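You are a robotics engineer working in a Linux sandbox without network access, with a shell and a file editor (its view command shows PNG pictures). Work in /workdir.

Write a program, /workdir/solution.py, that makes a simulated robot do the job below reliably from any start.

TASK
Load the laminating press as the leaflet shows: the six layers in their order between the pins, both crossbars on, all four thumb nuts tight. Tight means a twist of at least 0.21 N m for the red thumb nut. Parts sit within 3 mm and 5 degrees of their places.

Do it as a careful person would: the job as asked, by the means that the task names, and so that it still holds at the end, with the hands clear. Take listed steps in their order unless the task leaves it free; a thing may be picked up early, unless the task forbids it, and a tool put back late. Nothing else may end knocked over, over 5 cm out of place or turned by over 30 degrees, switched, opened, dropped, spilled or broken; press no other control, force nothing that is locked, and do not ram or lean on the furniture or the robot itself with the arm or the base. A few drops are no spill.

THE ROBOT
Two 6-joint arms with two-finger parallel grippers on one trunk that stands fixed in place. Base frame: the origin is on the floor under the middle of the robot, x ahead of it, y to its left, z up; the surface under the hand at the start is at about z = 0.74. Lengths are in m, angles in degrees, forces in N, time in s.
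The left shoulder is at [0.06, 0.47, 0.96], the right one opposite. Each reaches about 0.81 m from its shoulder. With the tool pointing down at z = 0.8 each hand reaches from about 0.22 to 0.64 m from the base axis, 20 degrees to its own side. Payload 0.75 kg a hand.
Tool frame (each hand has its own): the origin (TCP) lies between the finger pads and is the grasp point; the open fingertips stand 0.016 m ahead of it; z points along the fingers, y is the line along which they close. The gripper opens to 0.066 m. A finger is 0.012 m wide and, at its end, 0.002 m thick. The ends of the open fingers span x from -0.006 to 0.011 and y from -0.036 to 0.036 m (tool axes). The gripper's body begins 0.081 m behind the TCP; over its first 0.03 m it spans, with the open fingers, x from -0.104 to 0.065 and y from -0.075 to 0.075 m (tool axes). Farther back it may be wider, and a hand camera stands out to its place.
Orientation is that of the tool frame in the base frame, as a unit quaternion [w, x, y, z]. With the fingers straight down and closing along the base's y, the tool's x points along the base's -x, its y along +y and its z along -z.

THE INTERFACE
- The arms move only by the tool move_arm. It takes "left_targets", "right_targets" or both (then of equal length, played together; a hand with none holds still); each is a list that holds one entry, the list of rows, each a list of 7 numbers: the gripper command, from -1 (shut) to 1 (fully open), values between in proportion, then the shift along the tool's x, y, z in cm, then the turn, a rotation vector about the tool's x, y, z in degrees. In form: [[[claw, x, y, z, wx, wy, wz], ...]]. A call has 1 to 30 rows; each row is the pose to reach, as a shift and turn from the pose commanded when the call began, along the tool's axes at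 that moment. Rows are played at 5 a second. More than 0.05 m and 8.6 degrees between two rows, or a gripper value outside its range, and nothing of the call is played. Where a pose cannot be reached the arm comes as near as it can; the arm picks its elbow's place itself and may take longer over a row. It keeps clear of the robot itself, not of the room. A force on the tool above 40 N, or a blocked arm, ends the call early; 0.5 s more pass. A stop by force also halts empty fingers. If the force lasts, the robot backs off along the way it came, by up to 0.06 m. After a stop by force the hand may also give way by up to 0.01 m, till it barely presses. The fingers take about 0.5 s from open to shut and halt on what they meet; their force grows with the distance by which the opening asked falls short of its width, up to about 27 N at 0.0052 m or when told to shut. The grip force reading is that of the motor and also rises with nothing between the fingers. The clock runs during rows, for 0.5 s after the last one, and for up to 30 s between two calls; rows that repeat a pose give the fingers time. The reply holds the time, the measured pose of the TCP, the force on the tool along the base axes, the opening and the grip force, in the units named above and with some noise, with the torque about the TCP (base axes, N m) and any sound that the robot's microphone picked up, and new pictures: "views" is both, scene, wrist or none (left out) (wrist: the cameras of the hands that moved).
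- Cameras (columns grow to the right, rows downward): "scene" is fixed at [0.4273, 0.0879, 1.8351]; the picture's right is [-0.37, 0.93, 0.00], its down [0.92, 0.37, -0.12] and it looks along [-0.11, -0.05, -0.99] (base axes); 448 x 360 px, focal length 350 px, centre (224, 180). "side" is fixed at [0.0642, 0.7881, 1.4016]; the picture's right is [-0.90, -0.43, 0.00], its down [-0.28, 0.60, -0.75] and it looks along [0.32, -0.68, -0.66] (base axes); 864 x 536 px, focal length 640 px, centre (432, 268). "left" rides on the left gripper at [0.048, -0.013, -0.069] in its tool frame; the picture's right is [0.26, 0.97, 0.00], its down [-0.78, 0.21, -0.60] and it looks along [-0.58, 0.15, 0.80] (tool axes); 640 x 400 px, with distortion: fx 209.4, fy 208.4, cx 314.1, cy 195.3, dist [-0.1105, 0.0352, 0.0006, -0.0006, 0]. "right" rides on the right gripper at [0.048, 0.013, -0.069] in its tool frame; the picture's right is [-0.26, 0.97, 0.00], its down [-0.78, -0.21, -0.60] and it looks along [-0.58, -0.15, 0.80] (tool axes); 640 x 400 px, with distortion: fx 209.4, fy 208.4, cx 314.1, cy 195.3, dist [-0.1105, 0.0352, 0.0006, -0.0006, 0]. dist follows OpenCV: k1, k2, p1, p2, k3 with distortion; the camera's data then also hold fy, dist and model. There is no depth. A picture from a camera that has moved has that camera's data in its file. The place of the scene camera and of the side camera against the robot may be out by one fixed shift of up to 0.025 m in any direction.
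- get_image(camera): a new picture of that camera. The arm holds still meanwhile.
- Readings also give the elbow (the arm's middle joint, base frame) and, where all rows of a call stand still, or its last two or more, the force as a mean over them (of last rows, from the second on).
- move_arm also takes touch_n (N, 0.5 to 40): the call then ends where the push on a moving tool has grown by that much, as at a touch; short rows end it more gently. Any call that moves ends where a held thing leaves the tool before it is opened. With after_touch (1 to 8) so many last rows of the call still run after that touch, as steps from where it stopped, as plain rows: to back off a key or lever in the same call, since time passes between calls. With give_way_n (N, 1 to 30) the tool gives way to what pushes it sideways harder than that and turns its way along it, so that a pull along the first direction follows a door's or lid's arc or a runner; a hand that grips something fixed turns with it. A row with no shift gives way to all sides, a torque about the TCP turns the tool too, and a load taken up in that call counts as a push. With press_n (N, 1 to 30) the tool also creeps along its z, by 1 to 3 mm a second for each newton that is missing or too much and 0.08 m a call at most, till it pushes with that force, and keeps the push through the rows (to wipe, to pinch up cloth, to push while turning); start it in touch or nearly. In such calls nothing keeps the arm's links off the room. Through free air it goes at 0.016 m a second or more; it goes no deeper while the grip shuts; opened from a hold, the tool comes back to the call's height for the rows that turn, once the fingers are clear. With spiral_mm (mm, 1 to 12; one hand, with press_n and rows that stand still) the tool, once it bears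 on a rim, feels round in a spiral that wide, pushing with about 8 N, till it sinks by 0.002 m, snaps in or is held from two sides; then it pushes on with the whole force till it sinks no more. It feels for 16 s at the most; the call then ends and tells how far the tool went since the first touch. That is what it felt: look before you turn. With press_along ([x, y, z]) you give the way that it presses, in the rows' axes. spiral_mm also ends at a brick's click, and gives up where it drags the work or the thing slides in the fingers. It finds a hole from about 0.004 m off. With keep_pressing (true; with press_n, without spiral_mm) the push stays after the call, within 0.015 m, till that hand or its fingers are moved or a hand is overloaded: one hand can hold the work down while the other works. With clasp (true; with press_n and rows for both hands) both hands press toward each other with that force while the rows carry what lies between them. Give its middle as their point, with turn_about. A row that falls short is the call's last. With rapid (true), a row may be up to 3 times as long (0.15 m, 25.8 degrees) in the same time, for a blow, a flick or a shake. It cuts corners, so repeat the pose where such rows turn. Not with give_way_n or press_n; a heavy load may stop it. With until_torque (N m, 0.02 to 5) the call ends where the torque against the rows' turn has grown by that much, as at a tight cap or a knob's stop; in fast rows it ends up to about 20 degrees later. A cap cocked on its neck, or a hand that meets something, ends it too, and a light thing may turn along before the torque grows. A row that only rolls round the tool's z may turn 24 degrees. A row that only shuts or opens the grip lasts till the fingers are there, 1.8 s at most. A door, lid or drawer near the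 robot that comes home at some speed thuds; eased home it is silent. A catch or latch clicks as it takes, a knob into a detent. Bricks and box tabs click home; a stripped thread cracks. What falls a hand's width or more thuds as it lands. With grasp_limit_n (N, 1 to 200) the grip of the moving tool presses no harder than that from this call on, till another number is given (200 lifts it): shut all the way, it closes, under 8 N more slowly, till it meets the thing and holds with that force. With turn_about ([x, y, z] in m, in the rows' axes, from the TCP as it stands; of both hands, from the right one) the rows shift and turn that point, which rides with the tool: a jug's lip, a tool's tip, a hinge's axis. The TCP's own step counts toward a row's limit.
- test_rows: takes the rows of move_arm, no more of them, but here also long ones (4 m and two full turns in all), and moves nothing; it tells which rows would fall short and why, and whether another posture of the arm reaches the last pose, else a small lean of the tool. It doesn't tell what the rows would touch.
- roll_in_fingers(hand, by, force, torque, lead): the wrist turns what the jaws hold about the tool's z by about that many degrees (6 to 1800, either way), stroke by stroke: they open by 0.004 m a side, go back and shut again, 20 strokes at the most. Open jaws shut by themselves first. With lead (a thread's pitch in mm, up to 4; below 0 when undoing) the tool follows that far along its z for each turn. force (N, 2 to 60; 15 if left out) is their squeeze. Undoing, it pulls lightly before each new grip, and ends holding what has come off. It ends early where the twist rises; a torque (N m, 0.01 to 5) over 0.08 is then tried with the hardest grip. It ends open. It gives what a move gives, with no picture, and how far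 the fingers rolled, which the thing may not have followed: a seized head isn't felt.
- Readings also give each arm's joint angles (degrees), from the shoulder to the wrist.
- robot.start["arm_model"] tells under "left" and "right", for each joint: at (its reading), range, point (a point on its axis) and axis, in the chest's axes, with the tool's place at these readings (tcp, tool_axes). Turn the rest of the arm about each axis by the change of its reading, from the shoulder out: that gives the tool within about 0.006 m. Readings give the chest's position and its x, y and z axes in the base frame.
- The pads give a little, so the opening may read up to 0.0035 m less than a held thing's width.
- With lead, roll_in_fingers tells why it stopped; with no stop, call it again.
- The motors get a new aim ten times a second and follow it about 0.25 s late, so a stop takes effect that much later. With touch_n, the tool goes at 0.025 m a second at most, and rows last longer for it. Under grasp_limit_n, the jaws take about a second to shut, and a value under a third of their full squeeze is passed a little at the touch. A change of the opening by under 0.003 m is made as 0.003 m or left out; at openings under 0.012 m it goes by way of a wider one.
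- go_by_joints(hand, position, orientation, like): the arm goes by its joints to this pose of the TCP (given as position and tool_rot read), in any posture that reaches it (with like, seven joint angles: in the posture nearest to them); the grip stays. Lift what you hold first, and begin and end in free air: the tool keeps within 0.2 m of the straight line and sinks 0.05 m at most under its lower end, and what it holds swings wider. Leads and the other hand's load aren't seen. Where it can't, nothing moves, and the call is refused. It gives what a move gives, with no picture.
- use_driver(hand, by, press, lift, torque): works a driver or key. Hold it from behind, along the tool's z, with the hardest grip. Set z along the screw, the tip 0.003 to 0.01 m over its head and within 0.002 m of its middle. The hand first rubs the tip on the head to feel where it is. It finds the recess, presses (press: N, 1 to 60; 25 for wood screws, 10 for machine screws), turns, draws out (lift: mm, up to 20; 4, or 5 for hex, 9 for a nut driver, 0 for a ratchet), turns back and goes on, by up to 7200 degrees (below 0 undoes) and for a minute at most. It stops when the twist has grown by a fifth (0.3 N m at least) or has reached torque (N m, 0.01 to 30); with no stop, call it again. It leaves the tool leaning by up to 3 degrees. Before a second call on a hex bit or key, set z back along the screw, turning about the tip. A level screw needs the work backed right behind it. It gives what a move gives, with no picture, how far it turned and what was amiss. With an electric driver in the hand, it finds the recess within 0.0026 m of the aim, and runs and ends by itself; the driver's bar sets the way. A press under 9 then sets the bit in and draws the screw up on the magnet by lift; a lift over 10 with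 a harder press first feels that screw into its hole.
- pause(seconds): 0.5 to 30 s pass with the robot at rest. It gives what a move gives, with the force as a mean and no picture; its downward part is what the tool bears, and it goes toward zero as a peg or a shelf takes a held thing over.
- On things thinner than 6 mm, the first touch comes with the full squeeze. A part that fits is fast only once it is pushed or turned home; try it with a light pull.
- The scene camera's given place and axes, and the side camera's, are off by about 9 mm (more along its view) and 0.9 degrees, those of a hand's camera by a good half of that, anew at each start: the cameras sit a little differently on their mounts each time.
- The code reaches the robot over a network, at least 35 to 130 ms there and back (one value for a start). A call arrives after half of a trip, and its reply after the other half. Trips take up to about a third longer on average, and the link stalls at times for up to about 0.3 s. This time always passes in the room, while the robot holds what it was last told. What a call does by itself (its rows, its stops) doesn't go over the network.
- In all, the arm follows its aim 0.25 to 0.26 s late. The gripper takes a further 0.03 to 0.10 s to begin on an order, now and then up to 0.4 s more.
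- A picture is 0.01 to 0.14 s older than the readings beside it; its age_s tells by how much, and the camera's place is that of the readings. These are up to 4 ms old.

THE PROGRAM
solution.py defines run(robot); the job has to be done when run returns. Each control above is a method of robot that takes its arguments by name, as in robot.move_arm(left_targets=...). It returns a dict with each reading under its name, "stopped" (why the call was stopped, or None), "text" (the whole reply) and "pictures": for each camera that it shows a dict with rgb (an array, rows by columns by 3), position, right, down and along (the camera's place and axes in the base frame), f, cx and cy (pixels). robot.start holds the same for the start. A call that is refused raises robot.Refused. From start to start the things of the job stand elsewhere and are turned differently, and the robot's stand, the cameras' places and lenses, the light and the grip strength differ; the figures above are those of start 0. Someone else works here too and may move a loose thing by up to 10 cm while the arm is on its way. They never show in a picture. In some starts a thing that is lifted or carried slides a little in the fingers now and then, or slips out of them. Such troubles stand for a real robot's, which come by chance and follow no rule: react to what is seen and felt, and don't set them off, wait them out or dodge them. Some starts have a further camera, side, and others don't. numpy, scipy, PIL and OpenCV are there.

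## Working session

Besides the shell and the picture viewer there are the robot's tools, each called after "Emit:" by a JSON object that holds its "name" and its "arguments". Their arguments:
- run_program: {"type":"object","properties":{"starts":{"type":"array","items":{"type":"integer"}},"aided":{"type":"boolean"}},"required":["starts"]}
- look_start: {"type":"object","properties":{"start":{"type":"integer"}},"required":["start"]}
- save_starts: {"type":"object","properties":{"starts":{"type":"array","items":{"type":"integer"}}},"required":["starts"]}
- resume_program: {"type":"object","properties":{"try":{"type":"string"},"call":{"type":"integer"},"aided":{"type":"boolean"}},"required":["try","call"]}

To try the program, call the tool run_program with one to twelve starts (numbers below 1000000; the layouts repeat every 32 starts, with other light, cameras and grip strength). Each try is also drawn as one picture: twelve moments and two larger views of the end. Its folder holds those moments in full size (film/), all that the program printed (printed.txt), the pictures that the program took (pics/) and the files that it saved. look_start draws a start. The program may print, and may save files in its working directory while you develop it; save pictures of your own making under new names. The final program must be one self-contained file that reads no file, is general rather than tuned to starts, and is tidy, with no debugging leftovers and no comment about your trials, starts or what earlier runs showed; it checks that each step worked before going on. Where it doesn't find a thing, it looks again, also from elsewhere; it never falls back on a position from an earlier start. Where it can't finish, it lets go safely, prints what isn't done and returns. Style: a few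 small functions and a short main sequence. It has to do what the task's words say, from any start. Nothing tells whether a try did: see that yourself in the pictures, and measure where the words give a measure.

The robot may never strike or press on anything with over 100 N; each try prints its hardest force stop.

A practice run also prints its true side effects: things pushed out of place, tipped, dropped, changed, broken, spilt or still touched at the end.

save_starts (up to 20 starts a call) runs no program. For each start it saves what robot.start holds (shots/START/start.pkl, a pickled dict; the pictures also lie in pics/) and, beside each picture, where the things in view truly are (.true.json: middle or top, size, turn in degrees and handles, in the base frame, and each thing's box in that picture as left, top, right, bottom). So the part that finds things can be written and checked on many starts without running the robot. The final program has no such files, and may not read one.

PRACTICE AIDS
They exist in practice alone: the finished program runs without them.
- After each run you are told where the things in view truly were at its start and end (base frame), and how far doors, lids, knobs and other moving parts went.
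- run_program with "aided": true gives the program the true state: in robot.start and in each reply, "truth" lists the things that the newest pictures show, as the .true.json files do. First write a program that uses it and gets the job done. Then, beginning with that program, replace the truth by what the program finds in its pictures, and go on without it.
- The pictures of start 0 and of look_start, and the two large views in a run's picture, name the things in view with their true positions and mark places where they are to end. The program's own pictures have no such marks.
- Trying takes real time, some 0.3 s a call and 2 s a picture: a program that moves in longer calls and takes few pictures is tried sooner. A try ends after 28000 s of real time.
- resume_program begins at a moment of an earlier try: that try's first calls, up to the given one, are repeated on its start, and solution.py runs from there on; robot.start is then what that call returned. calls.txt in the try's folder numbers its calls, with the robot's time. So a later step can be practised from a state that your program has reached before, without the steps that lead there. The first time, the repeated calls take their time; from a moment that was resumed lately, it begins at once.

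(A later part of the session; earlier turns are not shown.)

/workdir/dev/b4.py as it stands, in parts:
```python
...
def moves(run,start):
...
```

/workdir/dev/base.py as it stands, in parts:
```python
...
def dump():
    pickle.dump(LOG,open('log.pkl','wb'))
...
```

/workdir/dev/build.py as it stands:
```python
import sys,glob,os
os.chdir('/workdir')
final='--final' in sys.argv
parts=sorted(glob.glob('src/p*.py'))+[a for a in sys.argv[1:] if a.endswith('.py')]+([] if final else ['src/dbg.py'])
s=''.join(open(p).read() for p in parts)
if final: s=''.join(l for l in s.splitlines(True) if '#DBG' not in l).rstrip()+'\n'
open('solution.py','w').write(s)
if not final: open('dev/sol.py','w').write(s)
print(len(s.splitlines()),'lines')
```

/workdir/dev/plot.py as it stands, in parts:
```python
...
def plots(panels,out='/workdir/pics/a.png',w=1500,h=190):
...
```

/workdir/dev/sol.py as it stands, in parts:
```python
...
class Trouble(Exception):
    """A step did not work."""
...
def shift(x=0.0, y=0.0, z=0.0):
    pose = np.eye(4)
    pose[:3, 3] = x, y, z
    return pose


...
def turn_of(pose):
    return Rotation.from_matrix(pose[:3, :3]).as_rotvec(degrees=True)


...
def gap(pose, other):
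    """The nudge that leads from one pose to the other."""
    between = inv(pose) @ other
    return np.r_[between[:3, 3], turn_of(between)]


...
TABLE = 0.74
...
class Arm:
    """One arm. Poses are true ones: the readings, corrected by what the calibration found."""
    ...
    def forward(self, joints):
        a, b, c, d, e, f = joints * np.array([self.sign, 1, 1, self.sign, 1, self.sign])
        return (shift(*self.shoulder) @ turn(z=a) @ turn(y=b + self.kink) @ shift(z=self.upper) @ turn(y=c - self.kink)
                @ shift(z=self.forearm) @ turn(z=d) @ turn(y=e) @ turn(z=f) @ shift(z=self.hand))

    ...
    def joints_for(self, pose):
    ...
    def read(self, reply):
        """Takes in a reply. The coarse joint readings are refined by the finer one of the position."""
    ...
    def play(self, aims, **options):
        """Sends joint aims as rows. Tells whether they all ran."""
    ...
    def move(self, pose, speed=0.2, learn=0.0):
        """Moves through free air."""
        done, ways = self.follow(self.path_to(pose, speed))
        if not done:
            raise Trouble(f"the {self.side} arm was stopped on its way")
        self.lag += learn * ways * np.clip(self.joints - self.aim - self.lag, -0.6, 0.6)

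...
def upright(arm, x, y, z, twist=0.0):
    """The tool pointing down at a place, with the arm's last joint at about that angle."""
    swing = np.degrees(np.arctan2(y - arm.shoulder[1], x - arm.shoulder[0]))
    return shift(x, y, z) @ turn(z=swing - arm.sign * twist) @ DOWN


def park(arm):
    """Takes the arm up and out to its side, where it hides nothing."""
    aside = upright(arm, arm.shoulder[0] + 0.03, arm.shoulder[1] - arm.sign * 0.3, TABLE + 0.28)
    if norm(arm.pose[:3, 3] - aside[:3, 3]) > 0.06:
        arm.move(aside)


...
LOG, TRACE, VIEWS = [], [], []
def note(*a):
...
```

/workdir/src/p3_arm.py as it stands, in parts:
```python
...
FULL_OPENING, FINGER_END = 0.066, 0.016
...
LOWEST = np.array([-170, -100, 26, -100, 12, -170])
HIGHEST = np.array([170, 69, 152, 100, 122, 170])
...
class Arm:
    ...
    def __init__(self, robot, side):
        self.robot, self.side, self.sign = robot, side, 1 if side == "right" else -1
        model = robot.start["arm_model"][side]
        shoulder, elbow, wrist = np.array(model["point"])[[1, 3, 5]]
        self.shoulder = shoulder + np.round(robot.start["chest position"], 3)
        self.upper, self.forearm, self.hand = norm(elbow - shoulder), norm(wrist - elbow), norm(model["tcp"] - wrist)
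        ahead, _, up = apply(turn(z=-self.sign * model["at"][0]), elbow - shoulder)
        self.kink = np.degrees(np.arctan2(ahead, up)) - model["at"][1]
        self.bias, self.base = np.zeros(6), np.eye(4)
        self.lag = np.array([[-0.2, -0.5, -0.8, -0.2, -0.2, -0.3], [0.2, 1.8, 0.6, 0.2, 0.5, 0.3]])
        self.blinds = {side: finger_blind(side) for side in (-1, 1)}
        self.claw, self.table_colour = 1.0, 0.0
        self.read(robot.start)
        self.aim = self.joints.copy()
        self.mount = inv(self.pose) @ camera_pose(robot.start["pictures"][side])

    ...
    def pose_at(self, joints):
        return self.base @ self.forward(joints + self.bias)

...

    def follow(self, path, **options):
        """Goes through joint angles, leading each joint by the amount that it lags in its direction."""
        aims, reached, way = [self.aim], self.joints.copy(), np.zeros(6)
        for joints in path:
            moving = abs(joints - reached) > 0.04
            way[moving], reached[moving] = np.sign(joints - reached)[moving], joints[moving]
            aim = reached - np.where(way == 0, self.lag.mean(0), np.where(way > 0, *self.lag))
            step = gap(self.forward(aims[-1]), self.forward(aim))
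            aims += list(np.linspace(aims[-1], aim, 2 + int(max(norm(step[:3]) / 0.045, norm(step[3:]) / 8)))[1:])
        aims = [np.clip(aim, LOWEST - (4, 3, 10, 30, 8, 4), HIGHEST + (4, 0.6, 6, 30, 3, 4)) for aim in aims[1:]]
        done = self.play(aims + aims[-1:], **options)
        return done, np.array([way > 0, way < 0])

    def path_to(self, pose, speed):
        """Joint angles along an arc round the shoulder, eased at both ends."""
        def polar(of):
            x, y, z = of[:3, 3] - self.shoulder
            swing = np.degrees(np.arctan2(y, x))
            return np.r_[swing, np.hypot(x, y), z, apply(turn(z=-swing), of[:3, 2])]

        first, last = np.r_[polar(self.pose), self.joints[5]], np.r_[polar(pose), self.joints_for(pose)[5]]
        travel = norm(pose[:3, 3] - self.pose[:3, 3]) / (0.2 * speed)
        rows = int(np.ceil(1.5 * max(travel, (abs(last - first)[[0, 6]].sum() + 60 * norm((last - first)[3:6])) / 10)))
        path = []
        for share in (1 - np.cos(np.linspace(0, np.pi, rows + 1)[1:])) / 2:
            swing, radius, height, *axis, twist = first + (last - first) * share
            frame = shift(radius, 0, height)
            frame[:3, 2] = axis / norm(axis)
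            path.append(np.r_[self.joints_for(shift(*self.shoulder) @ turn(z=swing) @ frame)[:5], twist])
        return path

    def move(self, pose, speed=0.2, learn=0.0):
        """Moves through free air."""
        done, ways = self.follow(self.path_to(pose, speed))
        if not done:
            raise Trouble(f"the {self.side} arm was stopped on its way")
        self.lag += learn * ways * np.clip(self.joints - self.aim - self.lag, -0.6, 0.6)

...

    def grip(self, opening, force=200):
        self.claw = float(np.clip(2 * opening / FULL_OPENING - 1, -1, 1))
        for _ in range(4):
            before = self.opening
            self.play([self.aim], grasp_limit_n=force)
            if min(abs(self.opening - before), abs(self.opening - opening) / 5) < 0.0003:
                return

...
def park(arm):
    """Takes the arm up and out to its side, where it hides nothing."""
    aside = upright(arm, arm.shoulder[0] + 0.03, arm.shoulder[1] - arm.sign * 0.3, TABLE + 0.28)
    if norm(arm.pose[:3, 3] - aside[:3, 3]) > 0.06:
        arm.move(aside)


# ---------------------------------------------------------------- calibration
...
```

```bash
cd /workdir && cat dev/plot.py | head -20; python3 - <<'E'
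import pickle,sys,glob,numpy as np
sys.path.insert(0,'dev')
from plot import plots
o=pickle.load(open(glob.glob('runs/009*/steps.pkl')[0],'rb'))
plots([(f'{k//6} q{k%6+1}',[r[:,i,k%6] for i in range(4)]) for k,r in enumerate(o)])
for k,r in enumerate(o): print(k,'other joints range',np.ptp(r[:,1:].reshape(-1,6),axis=0).round(2),'max creep',abs(r[:,2]-r[:,1]).max().round(2),abs(r[:,3]-r[:,2]).max().round(2))
E
```

```text
import numpy as np, cv2
COL=[(200,0,0),(0,150,0),(0,0,220),(200,120,0),(150,0,150),(0,150,150)]
def plots(panels,out='/workdir/pics/a.png',w=1500,h=190):
    ims=[]
    for title,series in panels:
        im=np.full((h,w,3),255,np.uint8)
        lo=min(np.nanmin(s) for s in series);hi=max(np.nanmax(s) for s in series)
        Y=lambda v:h-8-(v-lo)/(hi-lo+1e-9)*(h-16)
        if lo<0<hi: cv2.line(im,(0,int(Y(0))),(w,int(Y(0))),(200,200,200))
        for s,c in zip(series,COL):
            P=np.c_[np.linspace(50,w-5,len(s)),Y(np.array(s))].astype(np.int32)
            cv2.polylines(im,[P],False,c,1,cv2.LINE_AA)
            for p in P: cv2.circle(im,tuple(int(v) for v in p),2,c,-1)
        for t,y in((f'{hi:.2f}',12),(f'{lo:.2f}',h-4),(title,h//2)): cv2.putText(im,t,(0,y),0,0.4,(0,0,0))
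        im[-1]=0; ims.append(im)
    cv2.imwrite(out,np.vstack(ims)[...,::-1])
0 other joints range [4.28 0.33 0.2  0.4  0.23 0.4 ] max creep 0.2 0.0
1 other joints range [0.34 2.83 0.04 0.33 0.32 0.6 ] max creep 0.4 0.01
2 other joints range [0.23 0.4  3.43 0.3  0.23 0.7 ] max creep 0.1 0.0
3 other joints range [0.29 0.06 0.22 3.89 0.41 0.5 ] max creep 0.2 0.0
4 other joints range [0.1  0.11 0.05 0.21 3.59 0.3 ] max creep 0.3 0.0
5 other joints range [0.24 0.04 0.18 0.4  0.39 3.7 ] max creep 0.7 0.0
6 other joints range [3.92 0.46 1.19 0.31 1.02 0.2 ] max creep 0.1 0.0
7 other joints range [0.16 1.97 0.96 0.19 0.78 0.2 ] max creep 0.18 0.0
8 other joints range [0.05 0.42 4.33 0.21 1.01 0.1 ] max creep 0.31 0.0
9 other joints range [0.08 0.11 0.81 3.9  0.71 0.1 ] max creep 0.4 0.0
10 other joints range [0.06 0.16 0.6  0.51 3.39 0.  ] max creep 0.38 0.0
11 other joints range [0.05 0.04 0.7  0.3  0.59 3.5 ] max creep 0.12 0.0
```

View /workdir/pics/a.png

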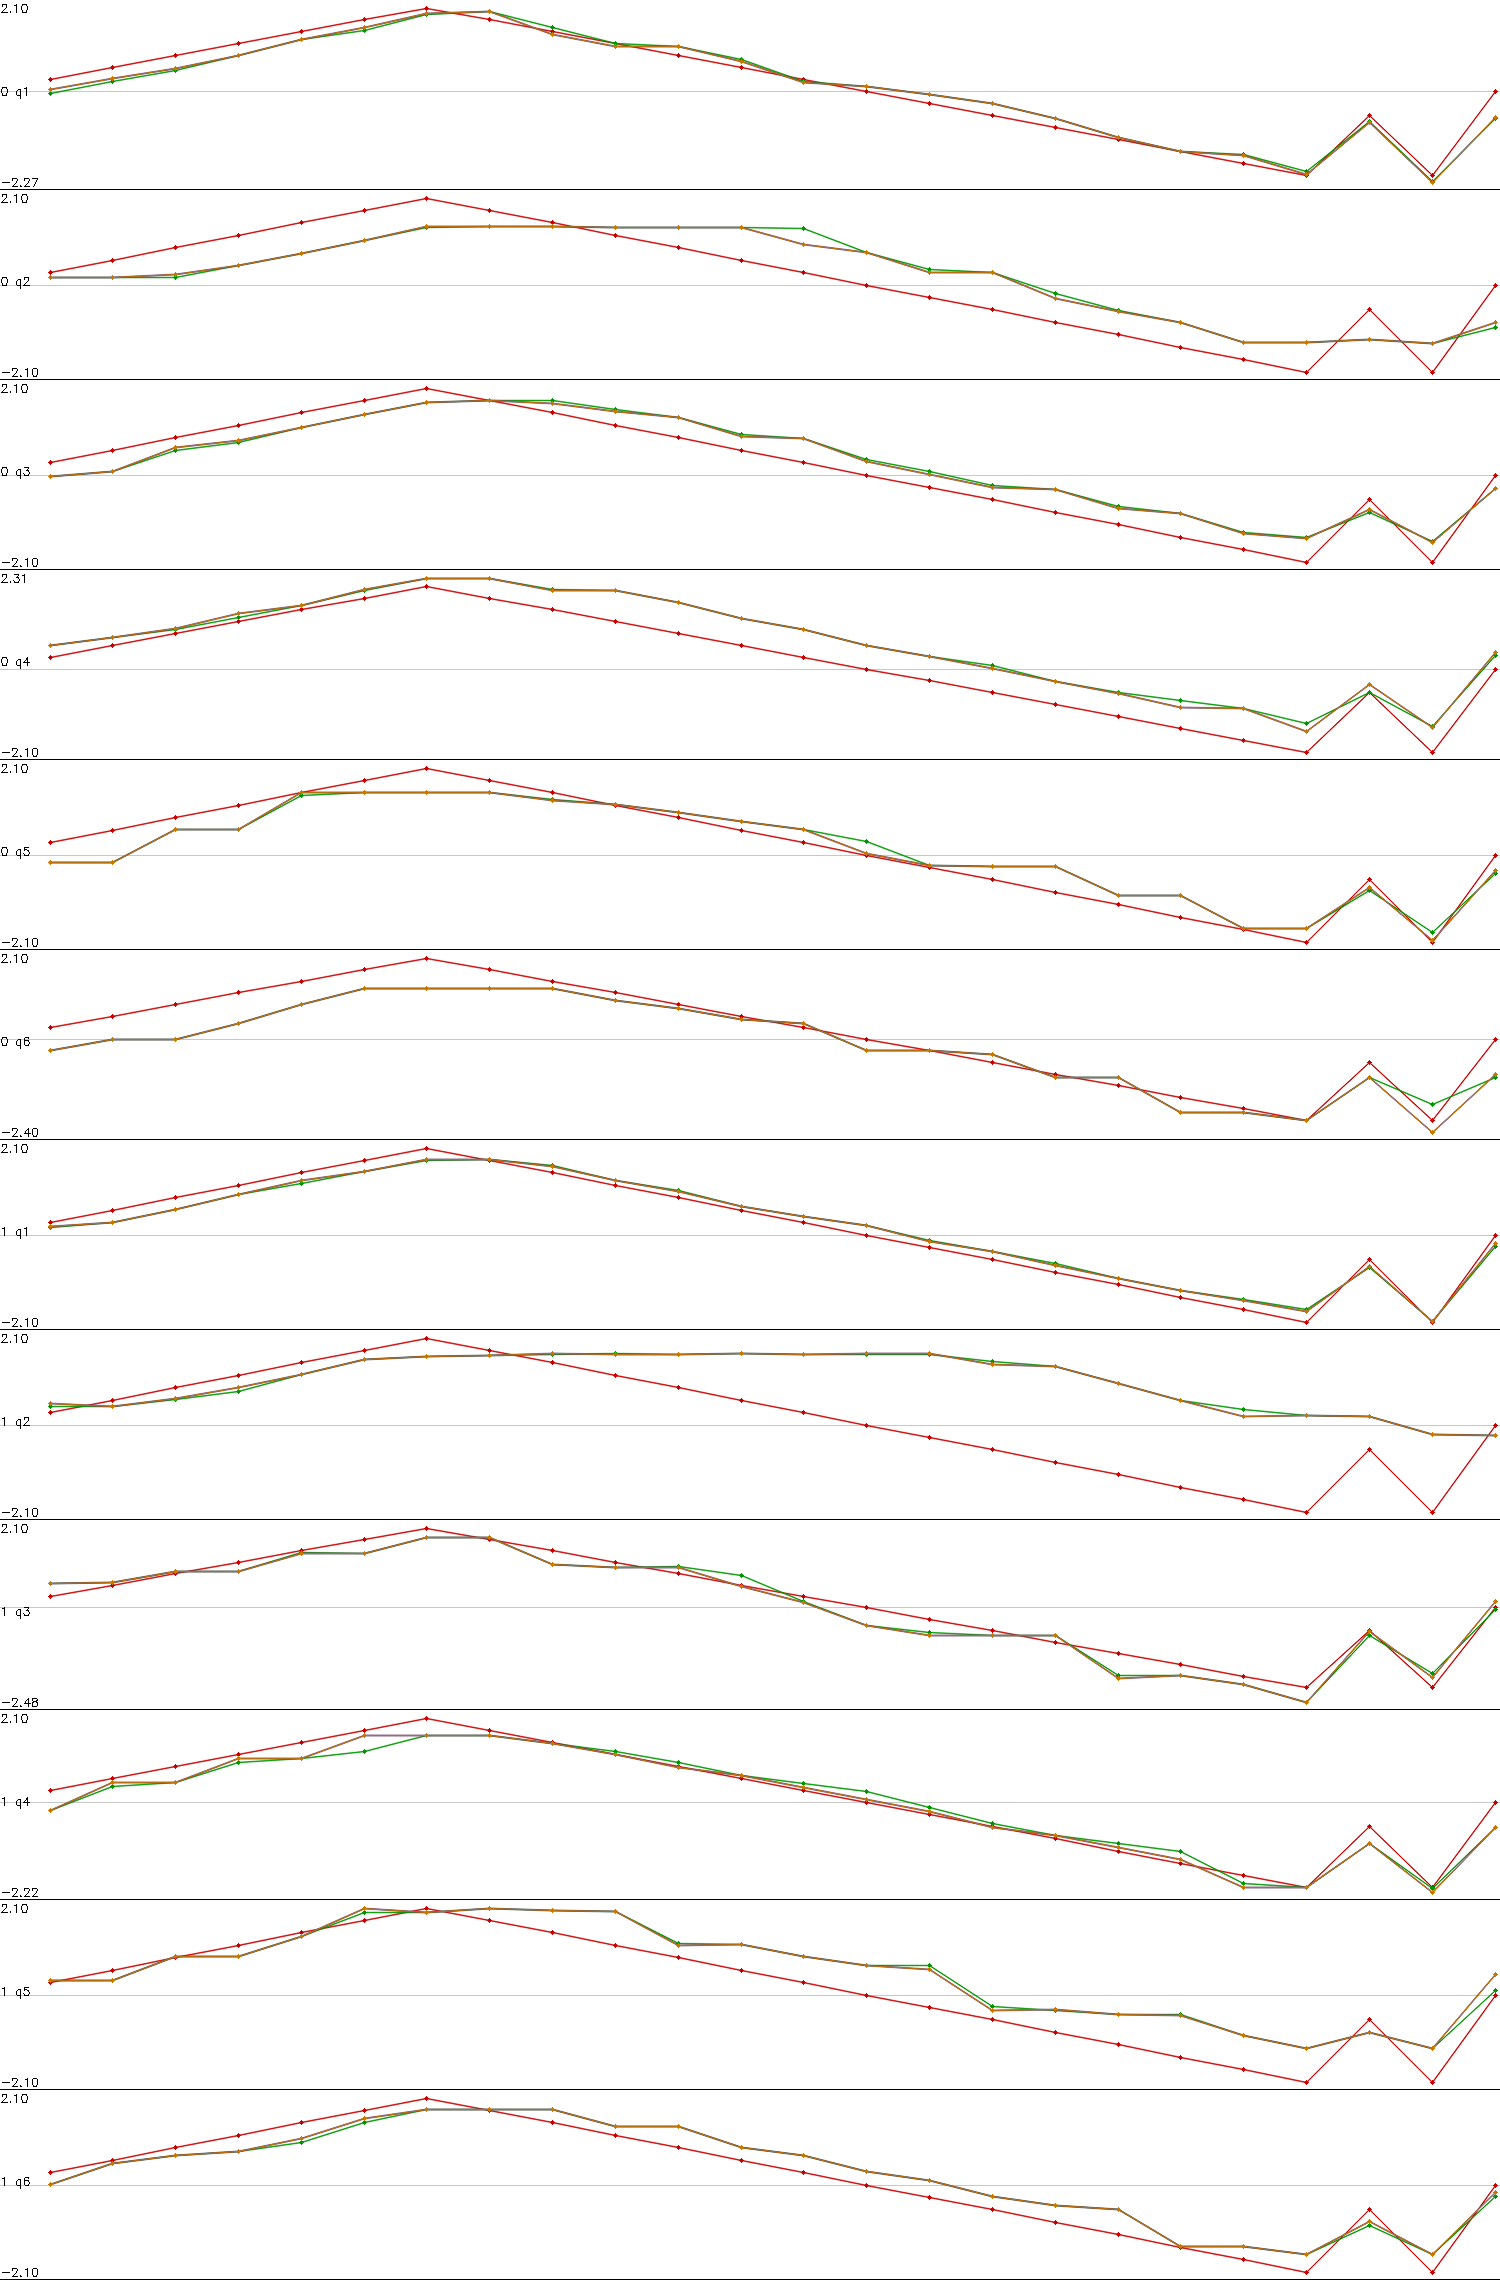

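```bash
cd /workdir && python3 - <<'E'
import pickle,sys,glob,numpy as np
o=pickle.load(open(glob.glob('runs/009*/steps.pkl')[0],'rb'))
for k in (5,11,6):
    print(k)
    for j in range(6): print(' '.join(f'{x:3.0f}' for x in 10*(o[k][:,2,j]-o[k][:,0,j])))
L=pickle.load(open(glob.glob('runs/009*/log.pkl')[0],'rb'))['log']
print(L[-12][1],L[-12][2]['text'])
print([round(L[i+1][2]['time_s']-L[i][2]['time_s'],2) for i in range(-30,-10)])
E
```

```text
5
 -2  -2  -2  -2  -2  -2  -2  -2  -2  -2  -2  -2  -2  -2  -2  -2  -2  -2  -2  -2  -2  -2   0  -1
 -4  -4  -4  -4  -4  -4  -4  -4  -4  -4  -4  -4  -4  -4  -4  -4  -4  -4  -4  -4  -4  -4  -4  -4
 -1  -1  -1  -1  -1  -1  -1  -1  -1  -1  -1  -1   0   0   0   0   0   0   0   0   0   0   0   0
  5   5   5   5   5   5   5   5   5   5   5   5   5   5   5   5   5   5   5   5   5   5   5   6
 -2   0   0   0   0  -1  -1  -1  -1  -1  -1  -1  -4  -2  -2  -2  -2  -2  -2  -2  -2  -2  -2  -2
 -6  -6  -9  -8  -6  -5  -8  -5  -2  -2  -1  -1   1  -3   0   2  -1   2  -4  -1   0  -4  -3  -9
11
  1   0   0   1   1   1   1   1   1   1   1   0   1   1   1   1   1   1   1   1   1   1   0   1
  2   2   2   2   2   2   2   2   2   2   2   2   2   2   2   2   2   2   2   2   2   2   2   2
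 -4  -2  -2  -3  -3  -2  -2  -2  -3  -2  -2   0   0   0   0   0   0   0   0   0   0   0   2   3
 -2  -3  -3  -3  -2  -3  -2  -2  -4  -3  -3  -1  -3  -2  -3  -2  -3  -3  -1  -1  -2  -1  -2  -2
  5   1   3   4   4   2   2   2   3   2   2  -1   1   1   1   1   1   1   1   1   1   1  -0  -1
 -3  -1  -2  -4  -4  -2  -3   0   3   2   5   3   4   3   4   3   4   6   0   3   4  -3   4  -2
6
 -1  -3  -3  -2  -2  -3  -3   0   2   1   2   1   1   2   1   2   2   2   2   2   3  -2   0  -2
 -1   0   1   1   1   1   1   1   2   2   2   2   3   3   2   2   3   3   2   3   3   2   3   3
 -2  -4  -5  -5  -5  -5  -5  -6  -8  -9  -9  -9  -9  -9  -5  -6  -7  -0   2   2   2   3  -1  -0
 -3  -2  -2  -2  -2  -2  -2  -2  -2  -2  -2  -2  -2  -4  -3  -3  -2  -1  -1  -2  -2  -3  -1  -2
  3   4   5   5   5   5   5   7   8   8   8   9   9   9   4   5   6   1  -1  -1  -1  -1   2   1
 -1  -2  -2  -2   0   0   0   0  -2  -2  -2  -2  -2  -2  -1  -2  -2  -2  -2  -2  -2  -2  -2  -2
{'seconds': 1.0} time_s: 748.6
left_position: [0.3589, -0.0011, 0.8961]
left_tool_rot: [-0.002, 0.492, 0.871, 0.004]
left_wrist_force: [-2.3, 3.3, -1.6]
left_mean force: [-1.96, 3.09, -0.5]
left_ft_torque: [-0.01, -0.11, 0.02]
left_opening: 0.0661
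left_gripper_force: 0.1
left_joint angles: [57.7, 47.2, 0.0, 47.5, -0.3, 85.8, -1.2]
left_elbow: [0.1988, 0.25, 1.12]
right_position: [0.2796, -0.0755, 1.0664]
right_tool_rot: [-0.004, 0.0, 1.0, -0.006]
right_wrist_force: [0.1, 0.8, 0.1]
right_mean force: [-0.15, 0.48, 0.24]
right_ft_torque: [-0.06, -0.04, -0.02]
right_opening: 0.0661
right_gripper_force: 0.0
right_joint angles: [60.9, 19.7, 0.0, 61.9, 0.1, 99.2, 60.9]
right_elbow: [0.1371, -0.3329, 1.2221]
chest position: [0.0002, 0.0001, 0.96]
chest axes: [[1.0, 0.0, 0.0], [0.0, 1.0, 0.0], [0.0, 0.0, 1.0]]
[0.8, 1.7, 0.8, 1.6, 0.9, 1.6, 0.9, 1.6, 0.9, 1.7, 0.8, 1.7, 0.8, 1.7, 0.8, 1.7, 0.8, 1.6, 0.9, 1.7]
```

```bash
cd /workdir && cat > dev/b5.py <<'E'
from b4 import *
from plot import plots
M=moves('009_start0',0);L=pickle.load(open('/workdir/runs/009_start0/log.pkl','rb'))['log']
a=M[0]['arm'];R=[]
def jac(a,q):
    P=a.forward(q);return np.array([np.r_[(a.forward(q+s)-P)[:3,3],np.radians(turn_of(a.forward(q+s)@inv(P)))] for s in np.eye(6)*.01])/np.radians(.01)
for m in M:
    n,kw,r=L[m['i']] if m['i']<len(L) else (0,0,0)
    if n=='pause':
        a.read(r);R.append((m['aims'][-1]-a.joints,-jac(a,a.joints)@np.r_[r['left_mean force'],r['left_ft_torque']]))
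R=np.array(R)
K=[np.polyfit(R[24*j:24*j+24,0,j],R[24*j:24*j+24,1,j],1) for j in range(6)];print(np.round(K,2))
plots([(f'q{j+1}',[R[:,0,j],R[:,1,j]/k]) for j,k in ((0,7),(1,4),(2,2.5),(3,.2),(4,.2))])
E
python3 dev/b5.py
```

```text
[[ 0.69 -0.03]
 [ 0.75  0.07]
 [ 4.73 -0.55]
 [ 0.5   0.22]
 [ 1.11  0.02]
 [ 0.05 -0.02]]
```

View /workdir/pics/a.png

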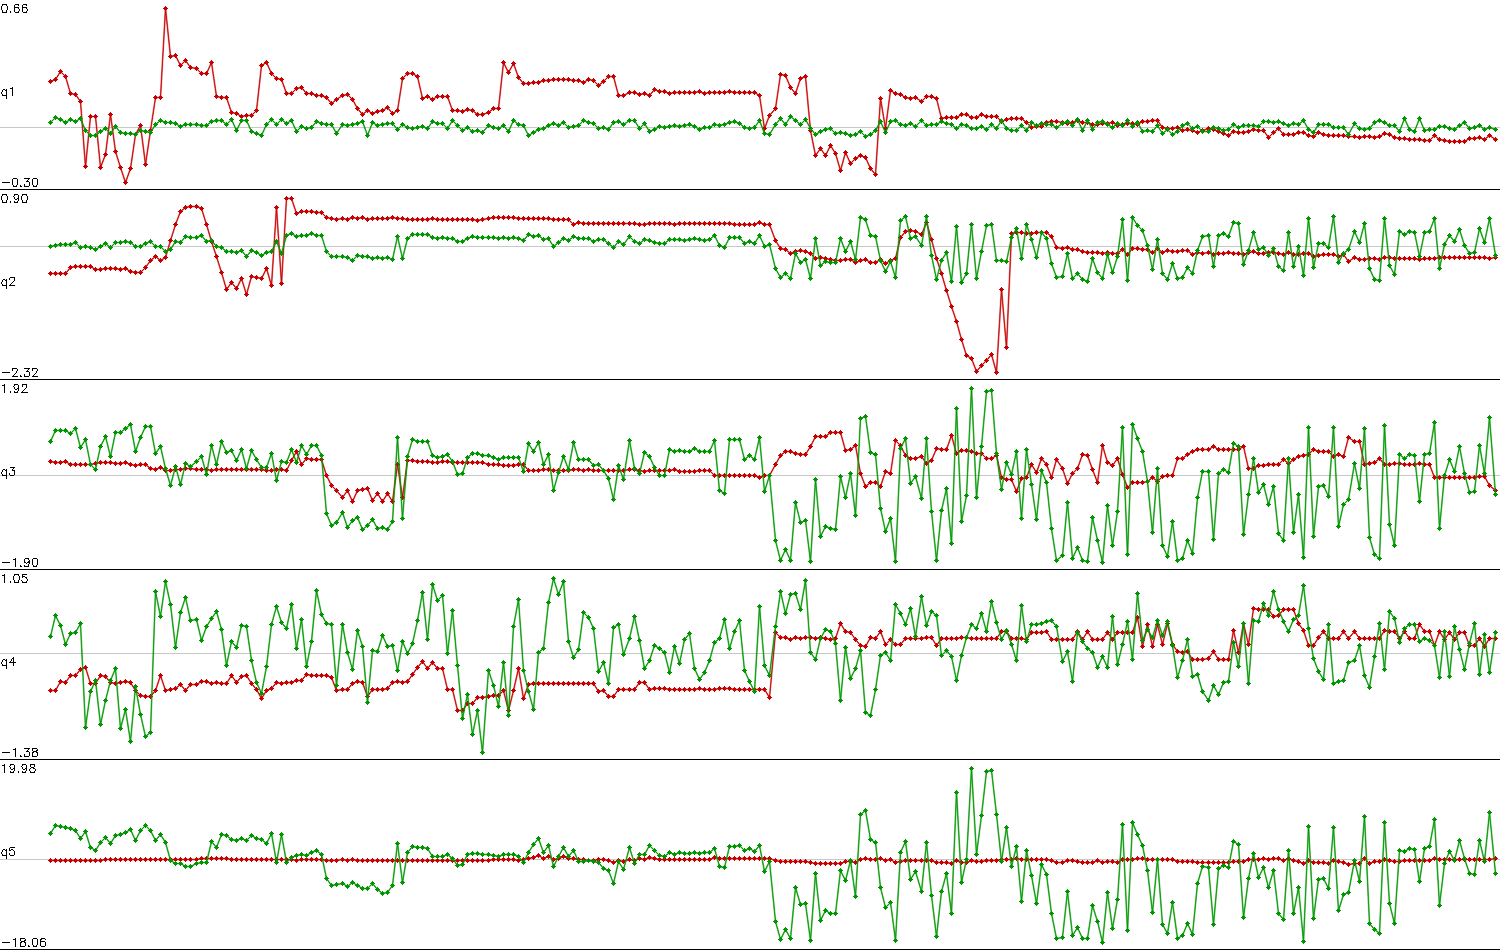

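```bash
cd /workdir
cat > dev/b6.py <<'E'
from b4 import *
rows={j:[] for j in range(6)}
for run in ('006_start0','007_start0','008_start0'):
  for m in moves(run,0)[:150 if run[2]!='7' else 40]:
    A=np.vstack([m['a0'],m['aims']]);
    if len(A)<5: continue
    a=m['arm'];r=norm((a.forward(m['q'])[:3,3]-a.shoulder)[:2])
    for j in range(6):
        d=A[-1,j]-A[-4,j]
        if abs(d)>.15 and abs(m['q'][j]-m['q0'][j])>.8 and (A[-1,j]-A[-3,j])*d>=0: rows[j].append((np.sign(d),r,m['q'][j]-A[-1,j],a.sign))
for j in range(6):
    R=np.array(rows[j])
    for s in(1,-1):
      out=''
      for side in(1,-1):
        X=R[(R[:,0]==s)&(R[:,3]==side)];c=np.polyfit(X[:,1]-.5,X[:,2],1);out+=f'   n={len(X)} at.5={c[1]:.2f} slope={c[0]:.2f} res={np.std(X[:,2]-np.polyval(c,X[:,1]-.5)):.2f}'
      print(j+1,s,out)
E
python3 dev/b6.py
```

```text
1 1    n=12 at.5=-0.24 slope=0.39 res=0.14   n=9 at.5=-0.32 slope=-0.05 res=0.15
1 -1    n=13 at.5=-0.23 slope=0.67 res=0.20   n=7 at.5=0.20 slope=1.94 res=0.08
2 1    n=26 at.5=-0.48 slope=1.82 res=0.26   n=19 at.5=-0.30 slope=1.64 res=0.22
2 -1    n=31 at.5=1.80 slope=0.44 res=0.62   n=17 at.5=1.75 slope=1.43 res=0.35
3 1    n=27 at.5=-0.46 slope=-1.93 res=0.22   n=18 at.5=-0.64 slope=-3.44 res=0.32
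3 -1    n=19 at.5=0.01 slope=-3.98 res=0.39   n=17 at.5=0.18 slope=-2.62 res=0.40Traceback (most recent call last):
  File "/workdir/dev/b6.py", line 16, in <module>
    X=R[(R[:,0]==s)&(R[:,3]==side)];c=np.polyfit(X[:,1]-.5,X[:,2],1);out+=f'   n={len(X)} at.5={c[1]:.2f} slope={c[0]:.2f} res={np.std(X[:,2]-np.polyval(c,X[:,1]-.5)):.2f}'
                                      ~~~~~~~~~~^^^^^^^^^^^^^^^^^^^^
    raise TypeError("expected non-empty vector for x")
TypeError: expected non-empty vector for x
```

```bash
cd /workdir && cat > dev/e5.py <<'E'
def run(robot):
    out = []; rng = np.random.default_rng(0)
    L, R = Arm(robot, 'left'), Arm(robot, 'right')
    for A in (L, R):
        park(A)
        P = upright(A, A.shoulder[0] + 0.05, A.shoulder[1] - A.sign * 0.3, TABLE + 0.28)
        r = robot.go_by_joints(hand=A.side, position=P[:3, 3].tolist(), orientation=np.roll(Rotation.from_matrix(P[:3, :3]).as_quat(), 1).tolist(), like=A.reply[A.side + '_joint angles'])
        A.read(r); A.aim = A.joints_for(P); note(A.joints - A.aim)
    for A in (L, R):
        for k in range(14):
            rad = rng.uniform(.25, .57); sw = np.radians(rng.uniform(-10, 55)) * A.sign
            A.move(upright(A, A.shoulder[0] + rad * np.cos(sw), A.shoulder[1] + rad * np.sin(sw), .92, rng.uniform(-120, 120)))
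            a0 = A.aim.copy(); w = rng.choice([-1, 1], 6)
            for s in (1, -1):
                goal = a0 + s * w * np.array([1.2, 2.5, 2, 1.5, 1.5, 1.5]); q0 = A.joints.copy()
                A.play(list(np.linspace(A.aim, goal, 6)[1:]) + [goal] * 4)
                out.append((A.sign, rad, s * w, A.joints - A.aim, A.joints - q0, A.joints))
        park(A)
    pickle.dump(out, open('steps.pkl', 'wb'))
E
python3 dev/build.py dev/e5.py
cat > dev/b7.py <<'E'
import pickle,glob,numpy as np
for f in sorted(glob.glob('runs/010*/steps.pkl')):
  o=pickle.load(open(f,'rb'));print(f)
  for j in range(6):
    for s in(1,-1):
      out=''
      for side in(1,-1):
        X=np.array([(r,l[j]) for sg,r,w,l,dq,q in o if sg==side and w[j]==s and dq[j]*s>.3]);c=np.polyfit(X[:,0]-.45,X[:,1],1);out+=f'   n={len(X)} at.45={c[1]:5.2f} slope={c[0]:5.2f} res={np.std(X[:,1]-np.polyval(c,X[:,0]-.45)):.2f}'
      print(j+1,f'{s:2}',out)
E
```

```text
642 lines
```

Emit:
{"name": "run_program", "arguments": {"starts": [0,9], "aided": true}}

```text
start 0: the program ran to its end; ended at 358 s after 105 calls; force stops 0; side effects: none; picture: runs/010_start0/film.png
truly, at the start (base frame, m): press bed middle [0.347, 0.044, 0.8], turned 9.0 degrees; cork pad middle [0.428, 0.392, 0.756], turned -82.0 degrees; green backing strip middle [0.273, -0.25, 0.755], turned -104.0 degrees; plywood core middle [0.292, 0.344, 0.763], turned 150.0 degrees; white laminate strip middle [0.27, 0.37, 0.755], turned -82.0 degrees; cork pad middle [0.433, -0.29, 0.756], turned -104.0 degrees; black caul middle [0.285, -0.252, 0.765], turned 102.0 degrees; beech crossbar middle [0.528, 0.132, 0.749], turned -86.0 degrees; beech crossbar middle [0.538, -0.037, 0.749], turned -88.0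 degrees; red thumb nut middle [0.595, 0.295, 0.749], turned 92.0 degrees; red thumb nut middle [0.494, 0.248, 0.749], turned 86.0 degrees; red thumb nut middle [0.451, -0.089, 0.749], turned -55.0 degrees; red thumb nut middle [0.561, -0.246, 0.749], turned -83.0 degrees; batten rest middle [0.349, 0.381, 0.747], turned -82.0 degrees; batten rest middle [0.355, -0.271, 0.747], turned -104.0 degrees; leaflet middle [0.671, 0.011, 0.873], turned -90.0 degrees
truly, at the end (base frame, m): press bed middle [0.347, 0.044, 0.8], turned 9.0 degrees; cork pad middle [0.428, 0.392, 0.756], turned -82.0 degrees; green backing strip middle [0.273, -0.25, 0.755], turned -104.0 degrees; plywood core middle [0.292, 0.344, 0.763], turned 150.0 degrees; white laminate strip middle [0.27, 0.37, 0.755], turned -82.0 degrees; cork pad middle [0.433, -0.29, 0.756], turned -104.0 degrees; black caul middle [0.285, -0.252, 0.765], turned 102.0 degrees; beech crossbar middle [0.528, 0.132, 0.749], turned -86.0 degrees; beech crossbar middle [0.538, -0.037, 0.749], turned -88.0 degrees; red thumb nut middle [0.595, 0.295, 0.749], turned 92.0 degrees; red thumb nut middle [0.494, 0.248, 0.749], turned 86.0 degrees; red thumb nut middle [0.451, -0.089, 0.749], turned -55.0 degrees; red thumb nut middle [0.561, -0.246, 0.749], turned -83.0 degrees

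start 9: the program ran to its end; ended at 347 s after 104 calls; force stops 0; side effects: none; picture: runs/010_start9/film.png
truly, at the start (base frame, m): press bed middle [0.4, 0.124, 0.8], turned -93.0 degrees; cork pad middle [0.499, 0.434, 0.756], turned -90.0 degrees; green backing strip middle [0.32, -0.231, 0.755], turned -68.0 degrees; plywood core middle [0.402, 0.457, 0.762], turned 79.0 degrees; white laminate strip middle [0.339, 0.433, 0.755], turned -90.0 degrees; cork pad middle [0.473, -0.171, 0.756], turned -68.0 degrees; black caul middle [0.361, -0.204, 0.764], turned 108.0 degrees; beech crossbar middle [0.587, 0.163, 0.749], turned -87.0 degrees; beech crossbar middle [0.531, 0.058, 0.749], turned -94.0 degrees; red thumb nut middle [0.685, 0.305, 0.749], turned -50.0 degrees; red thumb nut middle [0.571, 0.306, 0.749], turned -69.0 degrees; red thumb nut middle [0.593, -0.003, 0.749], turned -122.0 degrees; red thumb nut middle [0.594, -0.089, 0.749], turned 101.0 degrees; batten rest middle [0.399, -0.2, 0.747], turned -68.0 degrees; batten rest middle [0.419, 0.433, 0.747], turned -90.0 degrees
truly, at the end (base frame, m): press bed middle [0.4, 0.124, 0.8], turned -93.0 degrees; cork pad middle [0.499, 0.434, 0.756], turned -90.0 degrees; green backing strip middle [0.32, -0.231, 0.755], turned -68.0 degrees; plywood core middle [0.402, 0.457, 0.762], turned 79.0 degrees; white laminate strip middle [0.339, 0.433, 0.755], turned -90.0 degrees; cork pad middle [0.473, -0.171, 0.756], turned -68.0 degrees; black caul middle [0.361, -0.204, 0.764], turned 108.0 degrees; beech crossbar middle [0.587, 0.163, 0.749], turned -87.0 degrees; beech crossbar middle [0.531, 0.058, 0.749], turned -94.0 degrees; red thumb nut middle [0.685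, 0.305, 0.749], turned -50.0 degrees; red thumb nut middle [0.571, 0.306, 0.749], turned -69.0 degrees; red thumb nut middle [0.593, -0.003, 0.749], turned -122.0 degrees; red thumb nut middle [0.594, -0.089, 0.749], turned 101.0 degrees
```

```bash
cd /workdir && cat runs/010*/trace.txt | cut -c1-200; python3 dev/b7.py
```

```text
3 v-1: [-0.47 -0.0383 0.91 0.39 -0.37 -0.30]
6 v-1: [-0.26 0.19 0.87 0.10 -0.0844 -0.1]
105 v-1: cpu 0.7743
2 v-1: [-0.35 -0.12 0.95 0.21 -0.29 -0.40]
5 v-1: [-0.40 0.40 1.10 0.18 -0.19 -0.40]
104 v-1: cpu 0.7921
runs/010_start0/steps.pkl
1  1    n=14 at.45=-0.13 slope=-0.26 res=0.10   n=14 at.45=-0.19 slope= 0.24 res=0.10
1 -1    n=14 at.45= 0.09 slope= 0.20 res=0.11   n=14 at.45= 0.13 slope=-0.35 res=0.09
2  1    n=14 at.45= 0.16 slope= 1.22 res=0.23   n=14 at.45= 0.26 slope= 1.63 res=0.14
2 -1    n=11 at.45= 2.41 slope= 5.64 res=0.09   n=13 at.45= 2.25 slope= 5.55 res=0.11
3  1    n=14 at.45=-0.00 slope= 0.64 res=0.41   n=14 at.45=-0.12 slope=-0.16 res=0.09
3 -1    n=14 at.45= 0.81 slope= 0.24 res=0.14   n=14 at.45= 0.77 slope=-0.63 res=0.26
4  1    n=14 at.45=-0.11 slope=-0.66 res=0.12   n=14 at.45=-0.15 slope= 0.58 res=0.12
4 -1    n=14 at.45= 0.15 slope=-0.02 res=0.16   n=14 at.45= 0.16 slope=-0.00 res=0.10
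5  1    n=14 at.45=-0.23 slope= 0.01 res=0.24   n=14 at.45=-0.24 slope=-0.42 res=0.14
5 -1    n=14 at.45= 0.30 slope= 0.21 res=0.18   n=14 at.45= 0.32 slope= 0.86 res=0.07
6  1    n=14 at.45=-0.21 slope=-0.35 res=0.19   n=14 at.45=-0.27 slope= 0.20 res=0.16
6 -1    n=14 at.45= 0.03 slope= 0.73 res=0.12   n=14 at.45= 0.13 slope= 0.21 res=0.18
runs/010_start9/steps.pkl
1  1    n=14 at.45=-0.16 slope=-0.06 res=0.13   n=14 at.45=-0.14 slope= 0.21 res=0.12
1 -1    n=14 at.45= 0.17 slope=-0.05 res=0.11   n=14 at.45= 0.11 slope=-0.10 res=0.07
2  1    n=14 at.45= 0.15 slope= 1.12 res=0.14   n=14 at.45= 0.23 slope= 1.27 res=0.11
2 -1    n=13 at.45= 2.10 slope= 5.20 res=0.17   n=12 at.45= 2.32 slope= 4.24 res=0.19
3  1    n=14 at.45= 0.16 slope= 1.53 res=0.15   n=14 at.45=-0.01 slope= 1.22 res=0.21
3 -1    n=14 at.45= 0.97 slope= 0.58 res=0.29   n=14 at.45= 0.64 slope=-1.20 res=0.24
4  1    n=14 at.45=-0.15 slope=-0.47 res=0.15   n=14 at.45=-0.19 slope= 0.29 res=0.12
4 -1    n=14 at.45= 0.11 slope= 0.39 res=0.09   n=14 at.45= 0.15 slope=-0.96 res=0.13
5  1    n=14 at.45=-0.37 slope=-0.05 res=0.19   n=14 at.45=-0.22 slope=-0.18 res=0.22
5 -1    n=14 at.45= 0.16 slope=-1.38 res=0.18   n=14 at.45= 0.25 slope= 0.30 res=0.15
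6  1    n=14 at.45=-0.26 slope=-0.67 res=0.10   n=14 at.45=-0.17 slope=-0.14 res=0.20
6 -1    n=14 at.45= 0.12 slope= 0.48 res=0.15   n=14 at.45= 0.13 slope= 0.49 res=0.18
```

```bash
cd /workdir
python3 - <<'E'
p='src/p3_arm.py';s=open(p).read()
a=s.index("    def follow(self");b=s.index("    def path_to(")
s=s[:a]+'''    def lag(self, joints, way):
        """How far sag and friction keep the joints from their aims when they move that way (-1, 0 or 1)."""
        radius = norm((self.forward(joints)[:3, 3] - self.shoulder)[:2])
        sag = np.array([0, 3.2 * radius - 0.2, 0.4, 0, 0, -0.05])
        return self.drift + sag - way * np.array([0.14, 1.9 * radius + 0.18, 0.38, 0.15, 0.26, 0.17])

    def follow(self, path, rest=1, **options):
        """Goes through joint angles, leading each joint by its lag. Tells which joints were to move."""
        aims, reached, way = [self.aim], self.joints.copy(), np.zeros(6)
        for joints in path:
            moving = abs(joints - reached) > 0.04
            way[moving], reached[moving] = np.sign(joints - reached)[moving], joints[moving]
            aim = np.clip(reached - self.lag(reached, way), LOWEST - (4, 3, 10, 30, 8, 4), HIGHEST + (4, 0.6, 6, 30, 3, 4))
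            step = gap(self.forward(aims[-1]), self.forward(aim))
            aims += list(np.linspace(aims[-1], aim, 2 + int(max(norm(step[:3]) / 0.045, norm(step[3:]) / 8)))[1:])
        if not self.play(aims[1:] + aims[-1:] * rest, **options):
            raise Trouble(f"the {self.side} arm was stopped on its way")
        return way != 0

'''+s[b:]
a=s.index("    def move(self");b=s.index("    def grip(")
s=s[:a]+'''    def move(self, pose, speed=0.2):
        if speed > 0.05:
            self.drift = np.zeros(6)
        self.follow(self.path_to(pose, speed), rest=1 if speed > 0.05 else 4)

    def trimmed(self, pose):
        """Joint angles that bring the tool over the pose by the wrist alone, which has the least friction."""
        def place(at):
            return np.r_[at[:2, 3] + FINGER_END * at[:2, 2], turn_of(at @ inv(pose))[2]]

        wrist = np.eye(6)[3:]
        rates = np.array([place(self.pose_at(self.joints + step)) - place(self.pose) for step in wrist]).T
        return self.joints + np.clip(np.linalg.solve(rates, place(pose) - place(self.pose)), -2, 2) @ wrist

    def settle(self, pose, within=0.0005):
        """Corrects until the tool is at the pose."""
        for _ in range(10):
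            miss = gap(self.pose, pose)
            offset = (pose - self.pose)[:3] @ (0, 0, FINGER_END, 1)
            if norm(offset[:2]) > 0.002 or abs(offset[2]) > 0.0008 + within or norm(miss[3:5]) > 0.8:
                joints = self.joints_for(pose)
            elif norm(offset[:2]) > within or abs(miss[5]) > 500 * within:
                joints = self.trimmed(pose)
            else:
                return
            moved = self.follow(np.linspace(self.joints, joints, 3)[1:], rest=4)
            self.drift += 0.4 * moved * np.clip(self.joints - joints, -0.3, 0.3)

'''+s[b:]
s=s.replace("""        self.bias, self.base = np.zeros(6), np.eye(4)
        self.lag = np.array([[-0.2, -0.5, -0.8, -0.2, -0.2, -0.3], [0.2, 1.8, 0.6, 0.2, 0.5, 0.3]])
""","""        self.bias, self.drift, self.base = np.zeros(6), np.zeros(6), np.eye(4)
""")
s=s.replace('''    def lag(self''','''    def anchor(self):
        """Orders the present pose outright, so that the pose from which rows count is known exactly."""
        pose = self.forward(self.aim)
        rotation = np.roll(Rotation.from_matrix(pose[:3, :3]).as_quat(), 1)
        self.read(self.robot.go_by_joints(hand=self.side, position=pose[:3, 3].tolist(), orientation=rotation.tolist(),
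                                          like=np.insert(self.aim, 2, 0).tolist()))

    def lag(self''')
s=s.replace("""        arm.move(aside)
""","""        arm.move(aside)
        arm.anchor()
""")
open(p,'w').write(s)
E
cat > dev/e6.py <<'E'
def run(robot):
    rng = np.random.default_rng(0)
    L, R = Arm(robot, 'left'), Arm(robot, 'right')
    park(L); park(R)
    for A in (L, R):
        for rad in (.3, .4, .46, .5, .53, .55, .57, .58):
            sw = np.radians(rng.uniform(-10, 55)) * A.sign
            G = upright(A, A.shoulder[0] + rad * np.cos(sw), A.shoulder[1] + rad * np.sin(sw), .89, rng.uniform(-120, 120))
            A.move(shift(z=.02) @ G @ shift(.002, .002)); A.move(G, .03); e = lambda G: ((A.pose - G)[:3] @ (0, 0, FINGER_END, 1) * 1000).round(1)
            o = [e(G)]; n = len(LOG); A.settle(G); o += [len(LOG) - n, e(G)]
            for z in (.005, .010):
                A.move(shift(z=-z) @ G, .01); o += [e(shift(z=-z) @ G)]
            note(rad, *o)
        park(A)
E
python3 dev/build.py dev/e6.py
```

```text
650 lines
```

Emit:
{"name": "run_program", "arguments": {"starts": [9], "aided": true}}

```text
start 9: the program ran to its end; ended at 330 s after 136 calls; force stops 0; side effects: none; picture: runs/011_start9/film.png
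truly, at the start (base frame, m): press bed middle [0.4, 0.124, 0.8], turned -93.0 degrees; cork pad middle [0.499, 0.434, 0.756], turned -90.0 degrees; green backing strip middle [0.32, -0.231, 0.755], turned -68.0 degrees; plywood core middle [0.402, 0.457, 0.762], turned 79.0 degrees; white laminate strip middle [0.339, 0.433, 0.755], turned -90.0 degrees; cork pad middle [0.473, -0.171, 0.756], turned -68.0 degrees; black caul middle [0.361, -0.204, 0.764], turned 108.0 degrees; beech crossbar middle [0.587, 0.163, 0.749], turned -87.0 degrees; beech crossbar middle [0.531, 0.058, 0.749], turned -94.0 degrees; red thumb nut middle [0.685, 0.305, 0.749], turned -50.0 degrees; red thumb nut middle [0.571, 0.306, 0.749], turned -69.0 degrees; red thumb nut middle [0.593, -0.003, 0.749], turned -122.0 degrees; red thumb nut middle [0.594, -0.089, 0.749], turned 101.0 degrees; batten rest middle [0.399, -0.2, 0.747], turned -68.0 degrees; batten rest middle [0.419, 0.433, 0.747], turned -90.0 degrees
truly, at the end (base frame, m): press bed middle [0.4, 0.124, 0.8], turned -93.0 degrees; cork pad middle [0.499, 0.434, 0.756], turned -90.0 degrees; green backing strip middle [0.32, -0.231, 0.755], turned -68.0 degrees; plywood core middle [0.402, 0.457, 0.762], turned 79.0 degrees; white laminate strip middle [0.339, 0.433, 0.755], turned -90.0 degrees; cork pad middle [0.473, -0.171, 0.756], turned -68.0 degrees; black caul middle [0.361, -0.204, 0.764], turned 108.0 degrees; beech crossbar middle [0.587, 0.163, 0.749], turned -87.0 degrees; beech crossbar middle [0.531, 0.058, 0.749], turned -94.0 degrees; red thumb nut middle [0.685, 0.305, 0.749], turned -50.0 degrees; red thumb nut middle [0.571, 0.306, 0.749], turned -69.0 degrees; red thumb nut middle [0.593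, -0.003, 0.749], turned -122.0 degrees; red thumb nut middle [0.594, -0.089, 0.749], turned 101.0 degrees
```

```bash
cd /workdir && cat runs/011*/trace.txt | cut -c1-200
```

```text
14 v-1: 0.3 [1.20 -0.60 0.70] 4 [-0.10 0.10 0.70] [1.20 0.10 0.70] [1.20 -0.10 0.90]
18 v-1: 0.4 [0.40 0. 0.60] 0 [0.40 0. 0.60] [0.60 0.30 0.60] [0.50 -0.20 -0.90]
33 v-1: 0.46 [0.20 -0.80 0.40] 10 [0.20 0.40 0.50] [0.70 -0.60 0.70] [1.40 -1.10 0.30]
37 v-1: 0.5 [-0.20 -0. 0.70] 0 [-0.20 -0. 0.70] [-0.60 0.50 -3.30] [0.30 0.10 0.10]
42 v-1: 0.53 [-0.50 -0.50 0.10] 1 [-0.20 0.10 0.20] [-1.00 -0.70 1.20] [0.30 -0.30 1.40]
57 v-1: 0.55 [-0.20 0.20 2.50] 10 [-1.60 1.60 -2.70] [0.10 0.50 2.00] [0.60 -0.20 -1.20]
69 v-1: 0.57 [0.60 0.20 -0.40] 8 [0. 0.30 -0.50] [0.50 -0.20 -0.70] [0.50 -0.50 0.90]
83 v-1: 0.58 [-0.60 0.10 0.20] 10 [-0.10 0.50 -0.] [0.80 -0.20 2.10] [0.10 -0.30 1.00]
92 v-1: 0.3 [0.50 1.30 0.30] 2 [-0.30 0.30 0.30] [-0.40 -0.10 0.40] [0.30 0.40 0.30]
99 v-1: 0.4 [1.10 -0.50 0.70] 3 [0.10 -0.40 0.70] [1.60 0.50 0.40] [0.80 0.30 -0.20]
103 v-1: 0.46 [0.20 -0.20 -0.20] 0 [0.20 -0.20 -0.20] [0. -0.20 0.50] [-0.50 -0.30 -1.20]
108 v-1: 0.5 [0.40 0.40 0.40] 1 [-0.40 -0.10 0.40] [-0.10 0.10 0.30] [-1.10 -0.50 -0.40]
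112 v-1: 0.53 [0.20 -0.30 -0.20] 0 [0.20 -0.30 -0.20] [-1.20 -0.20 -0.80] [-1.50 -0.30 -2.30]
119 v-1: 0.55 [1.00 0.80 3.70] 3 [0. 0.10 -0.10] [0.20 -0.60 -1.60] [0. -0.40 -2.00]
127 v-1: 0.57 [-1.40 0.20 -0.90] 4 [0.30 0.30 0.90] [-0.90 -0.70 -2.80] [0.20 -0.20 0.30]
133 v-1: 0.58 [-1.80 -0.80 -2.40] 2 [0.10 0.10 0.90] [-0.60 0.40 -1.40] [-0.90 -0. -2.00]
136 v-1: cpu 0.8597
```

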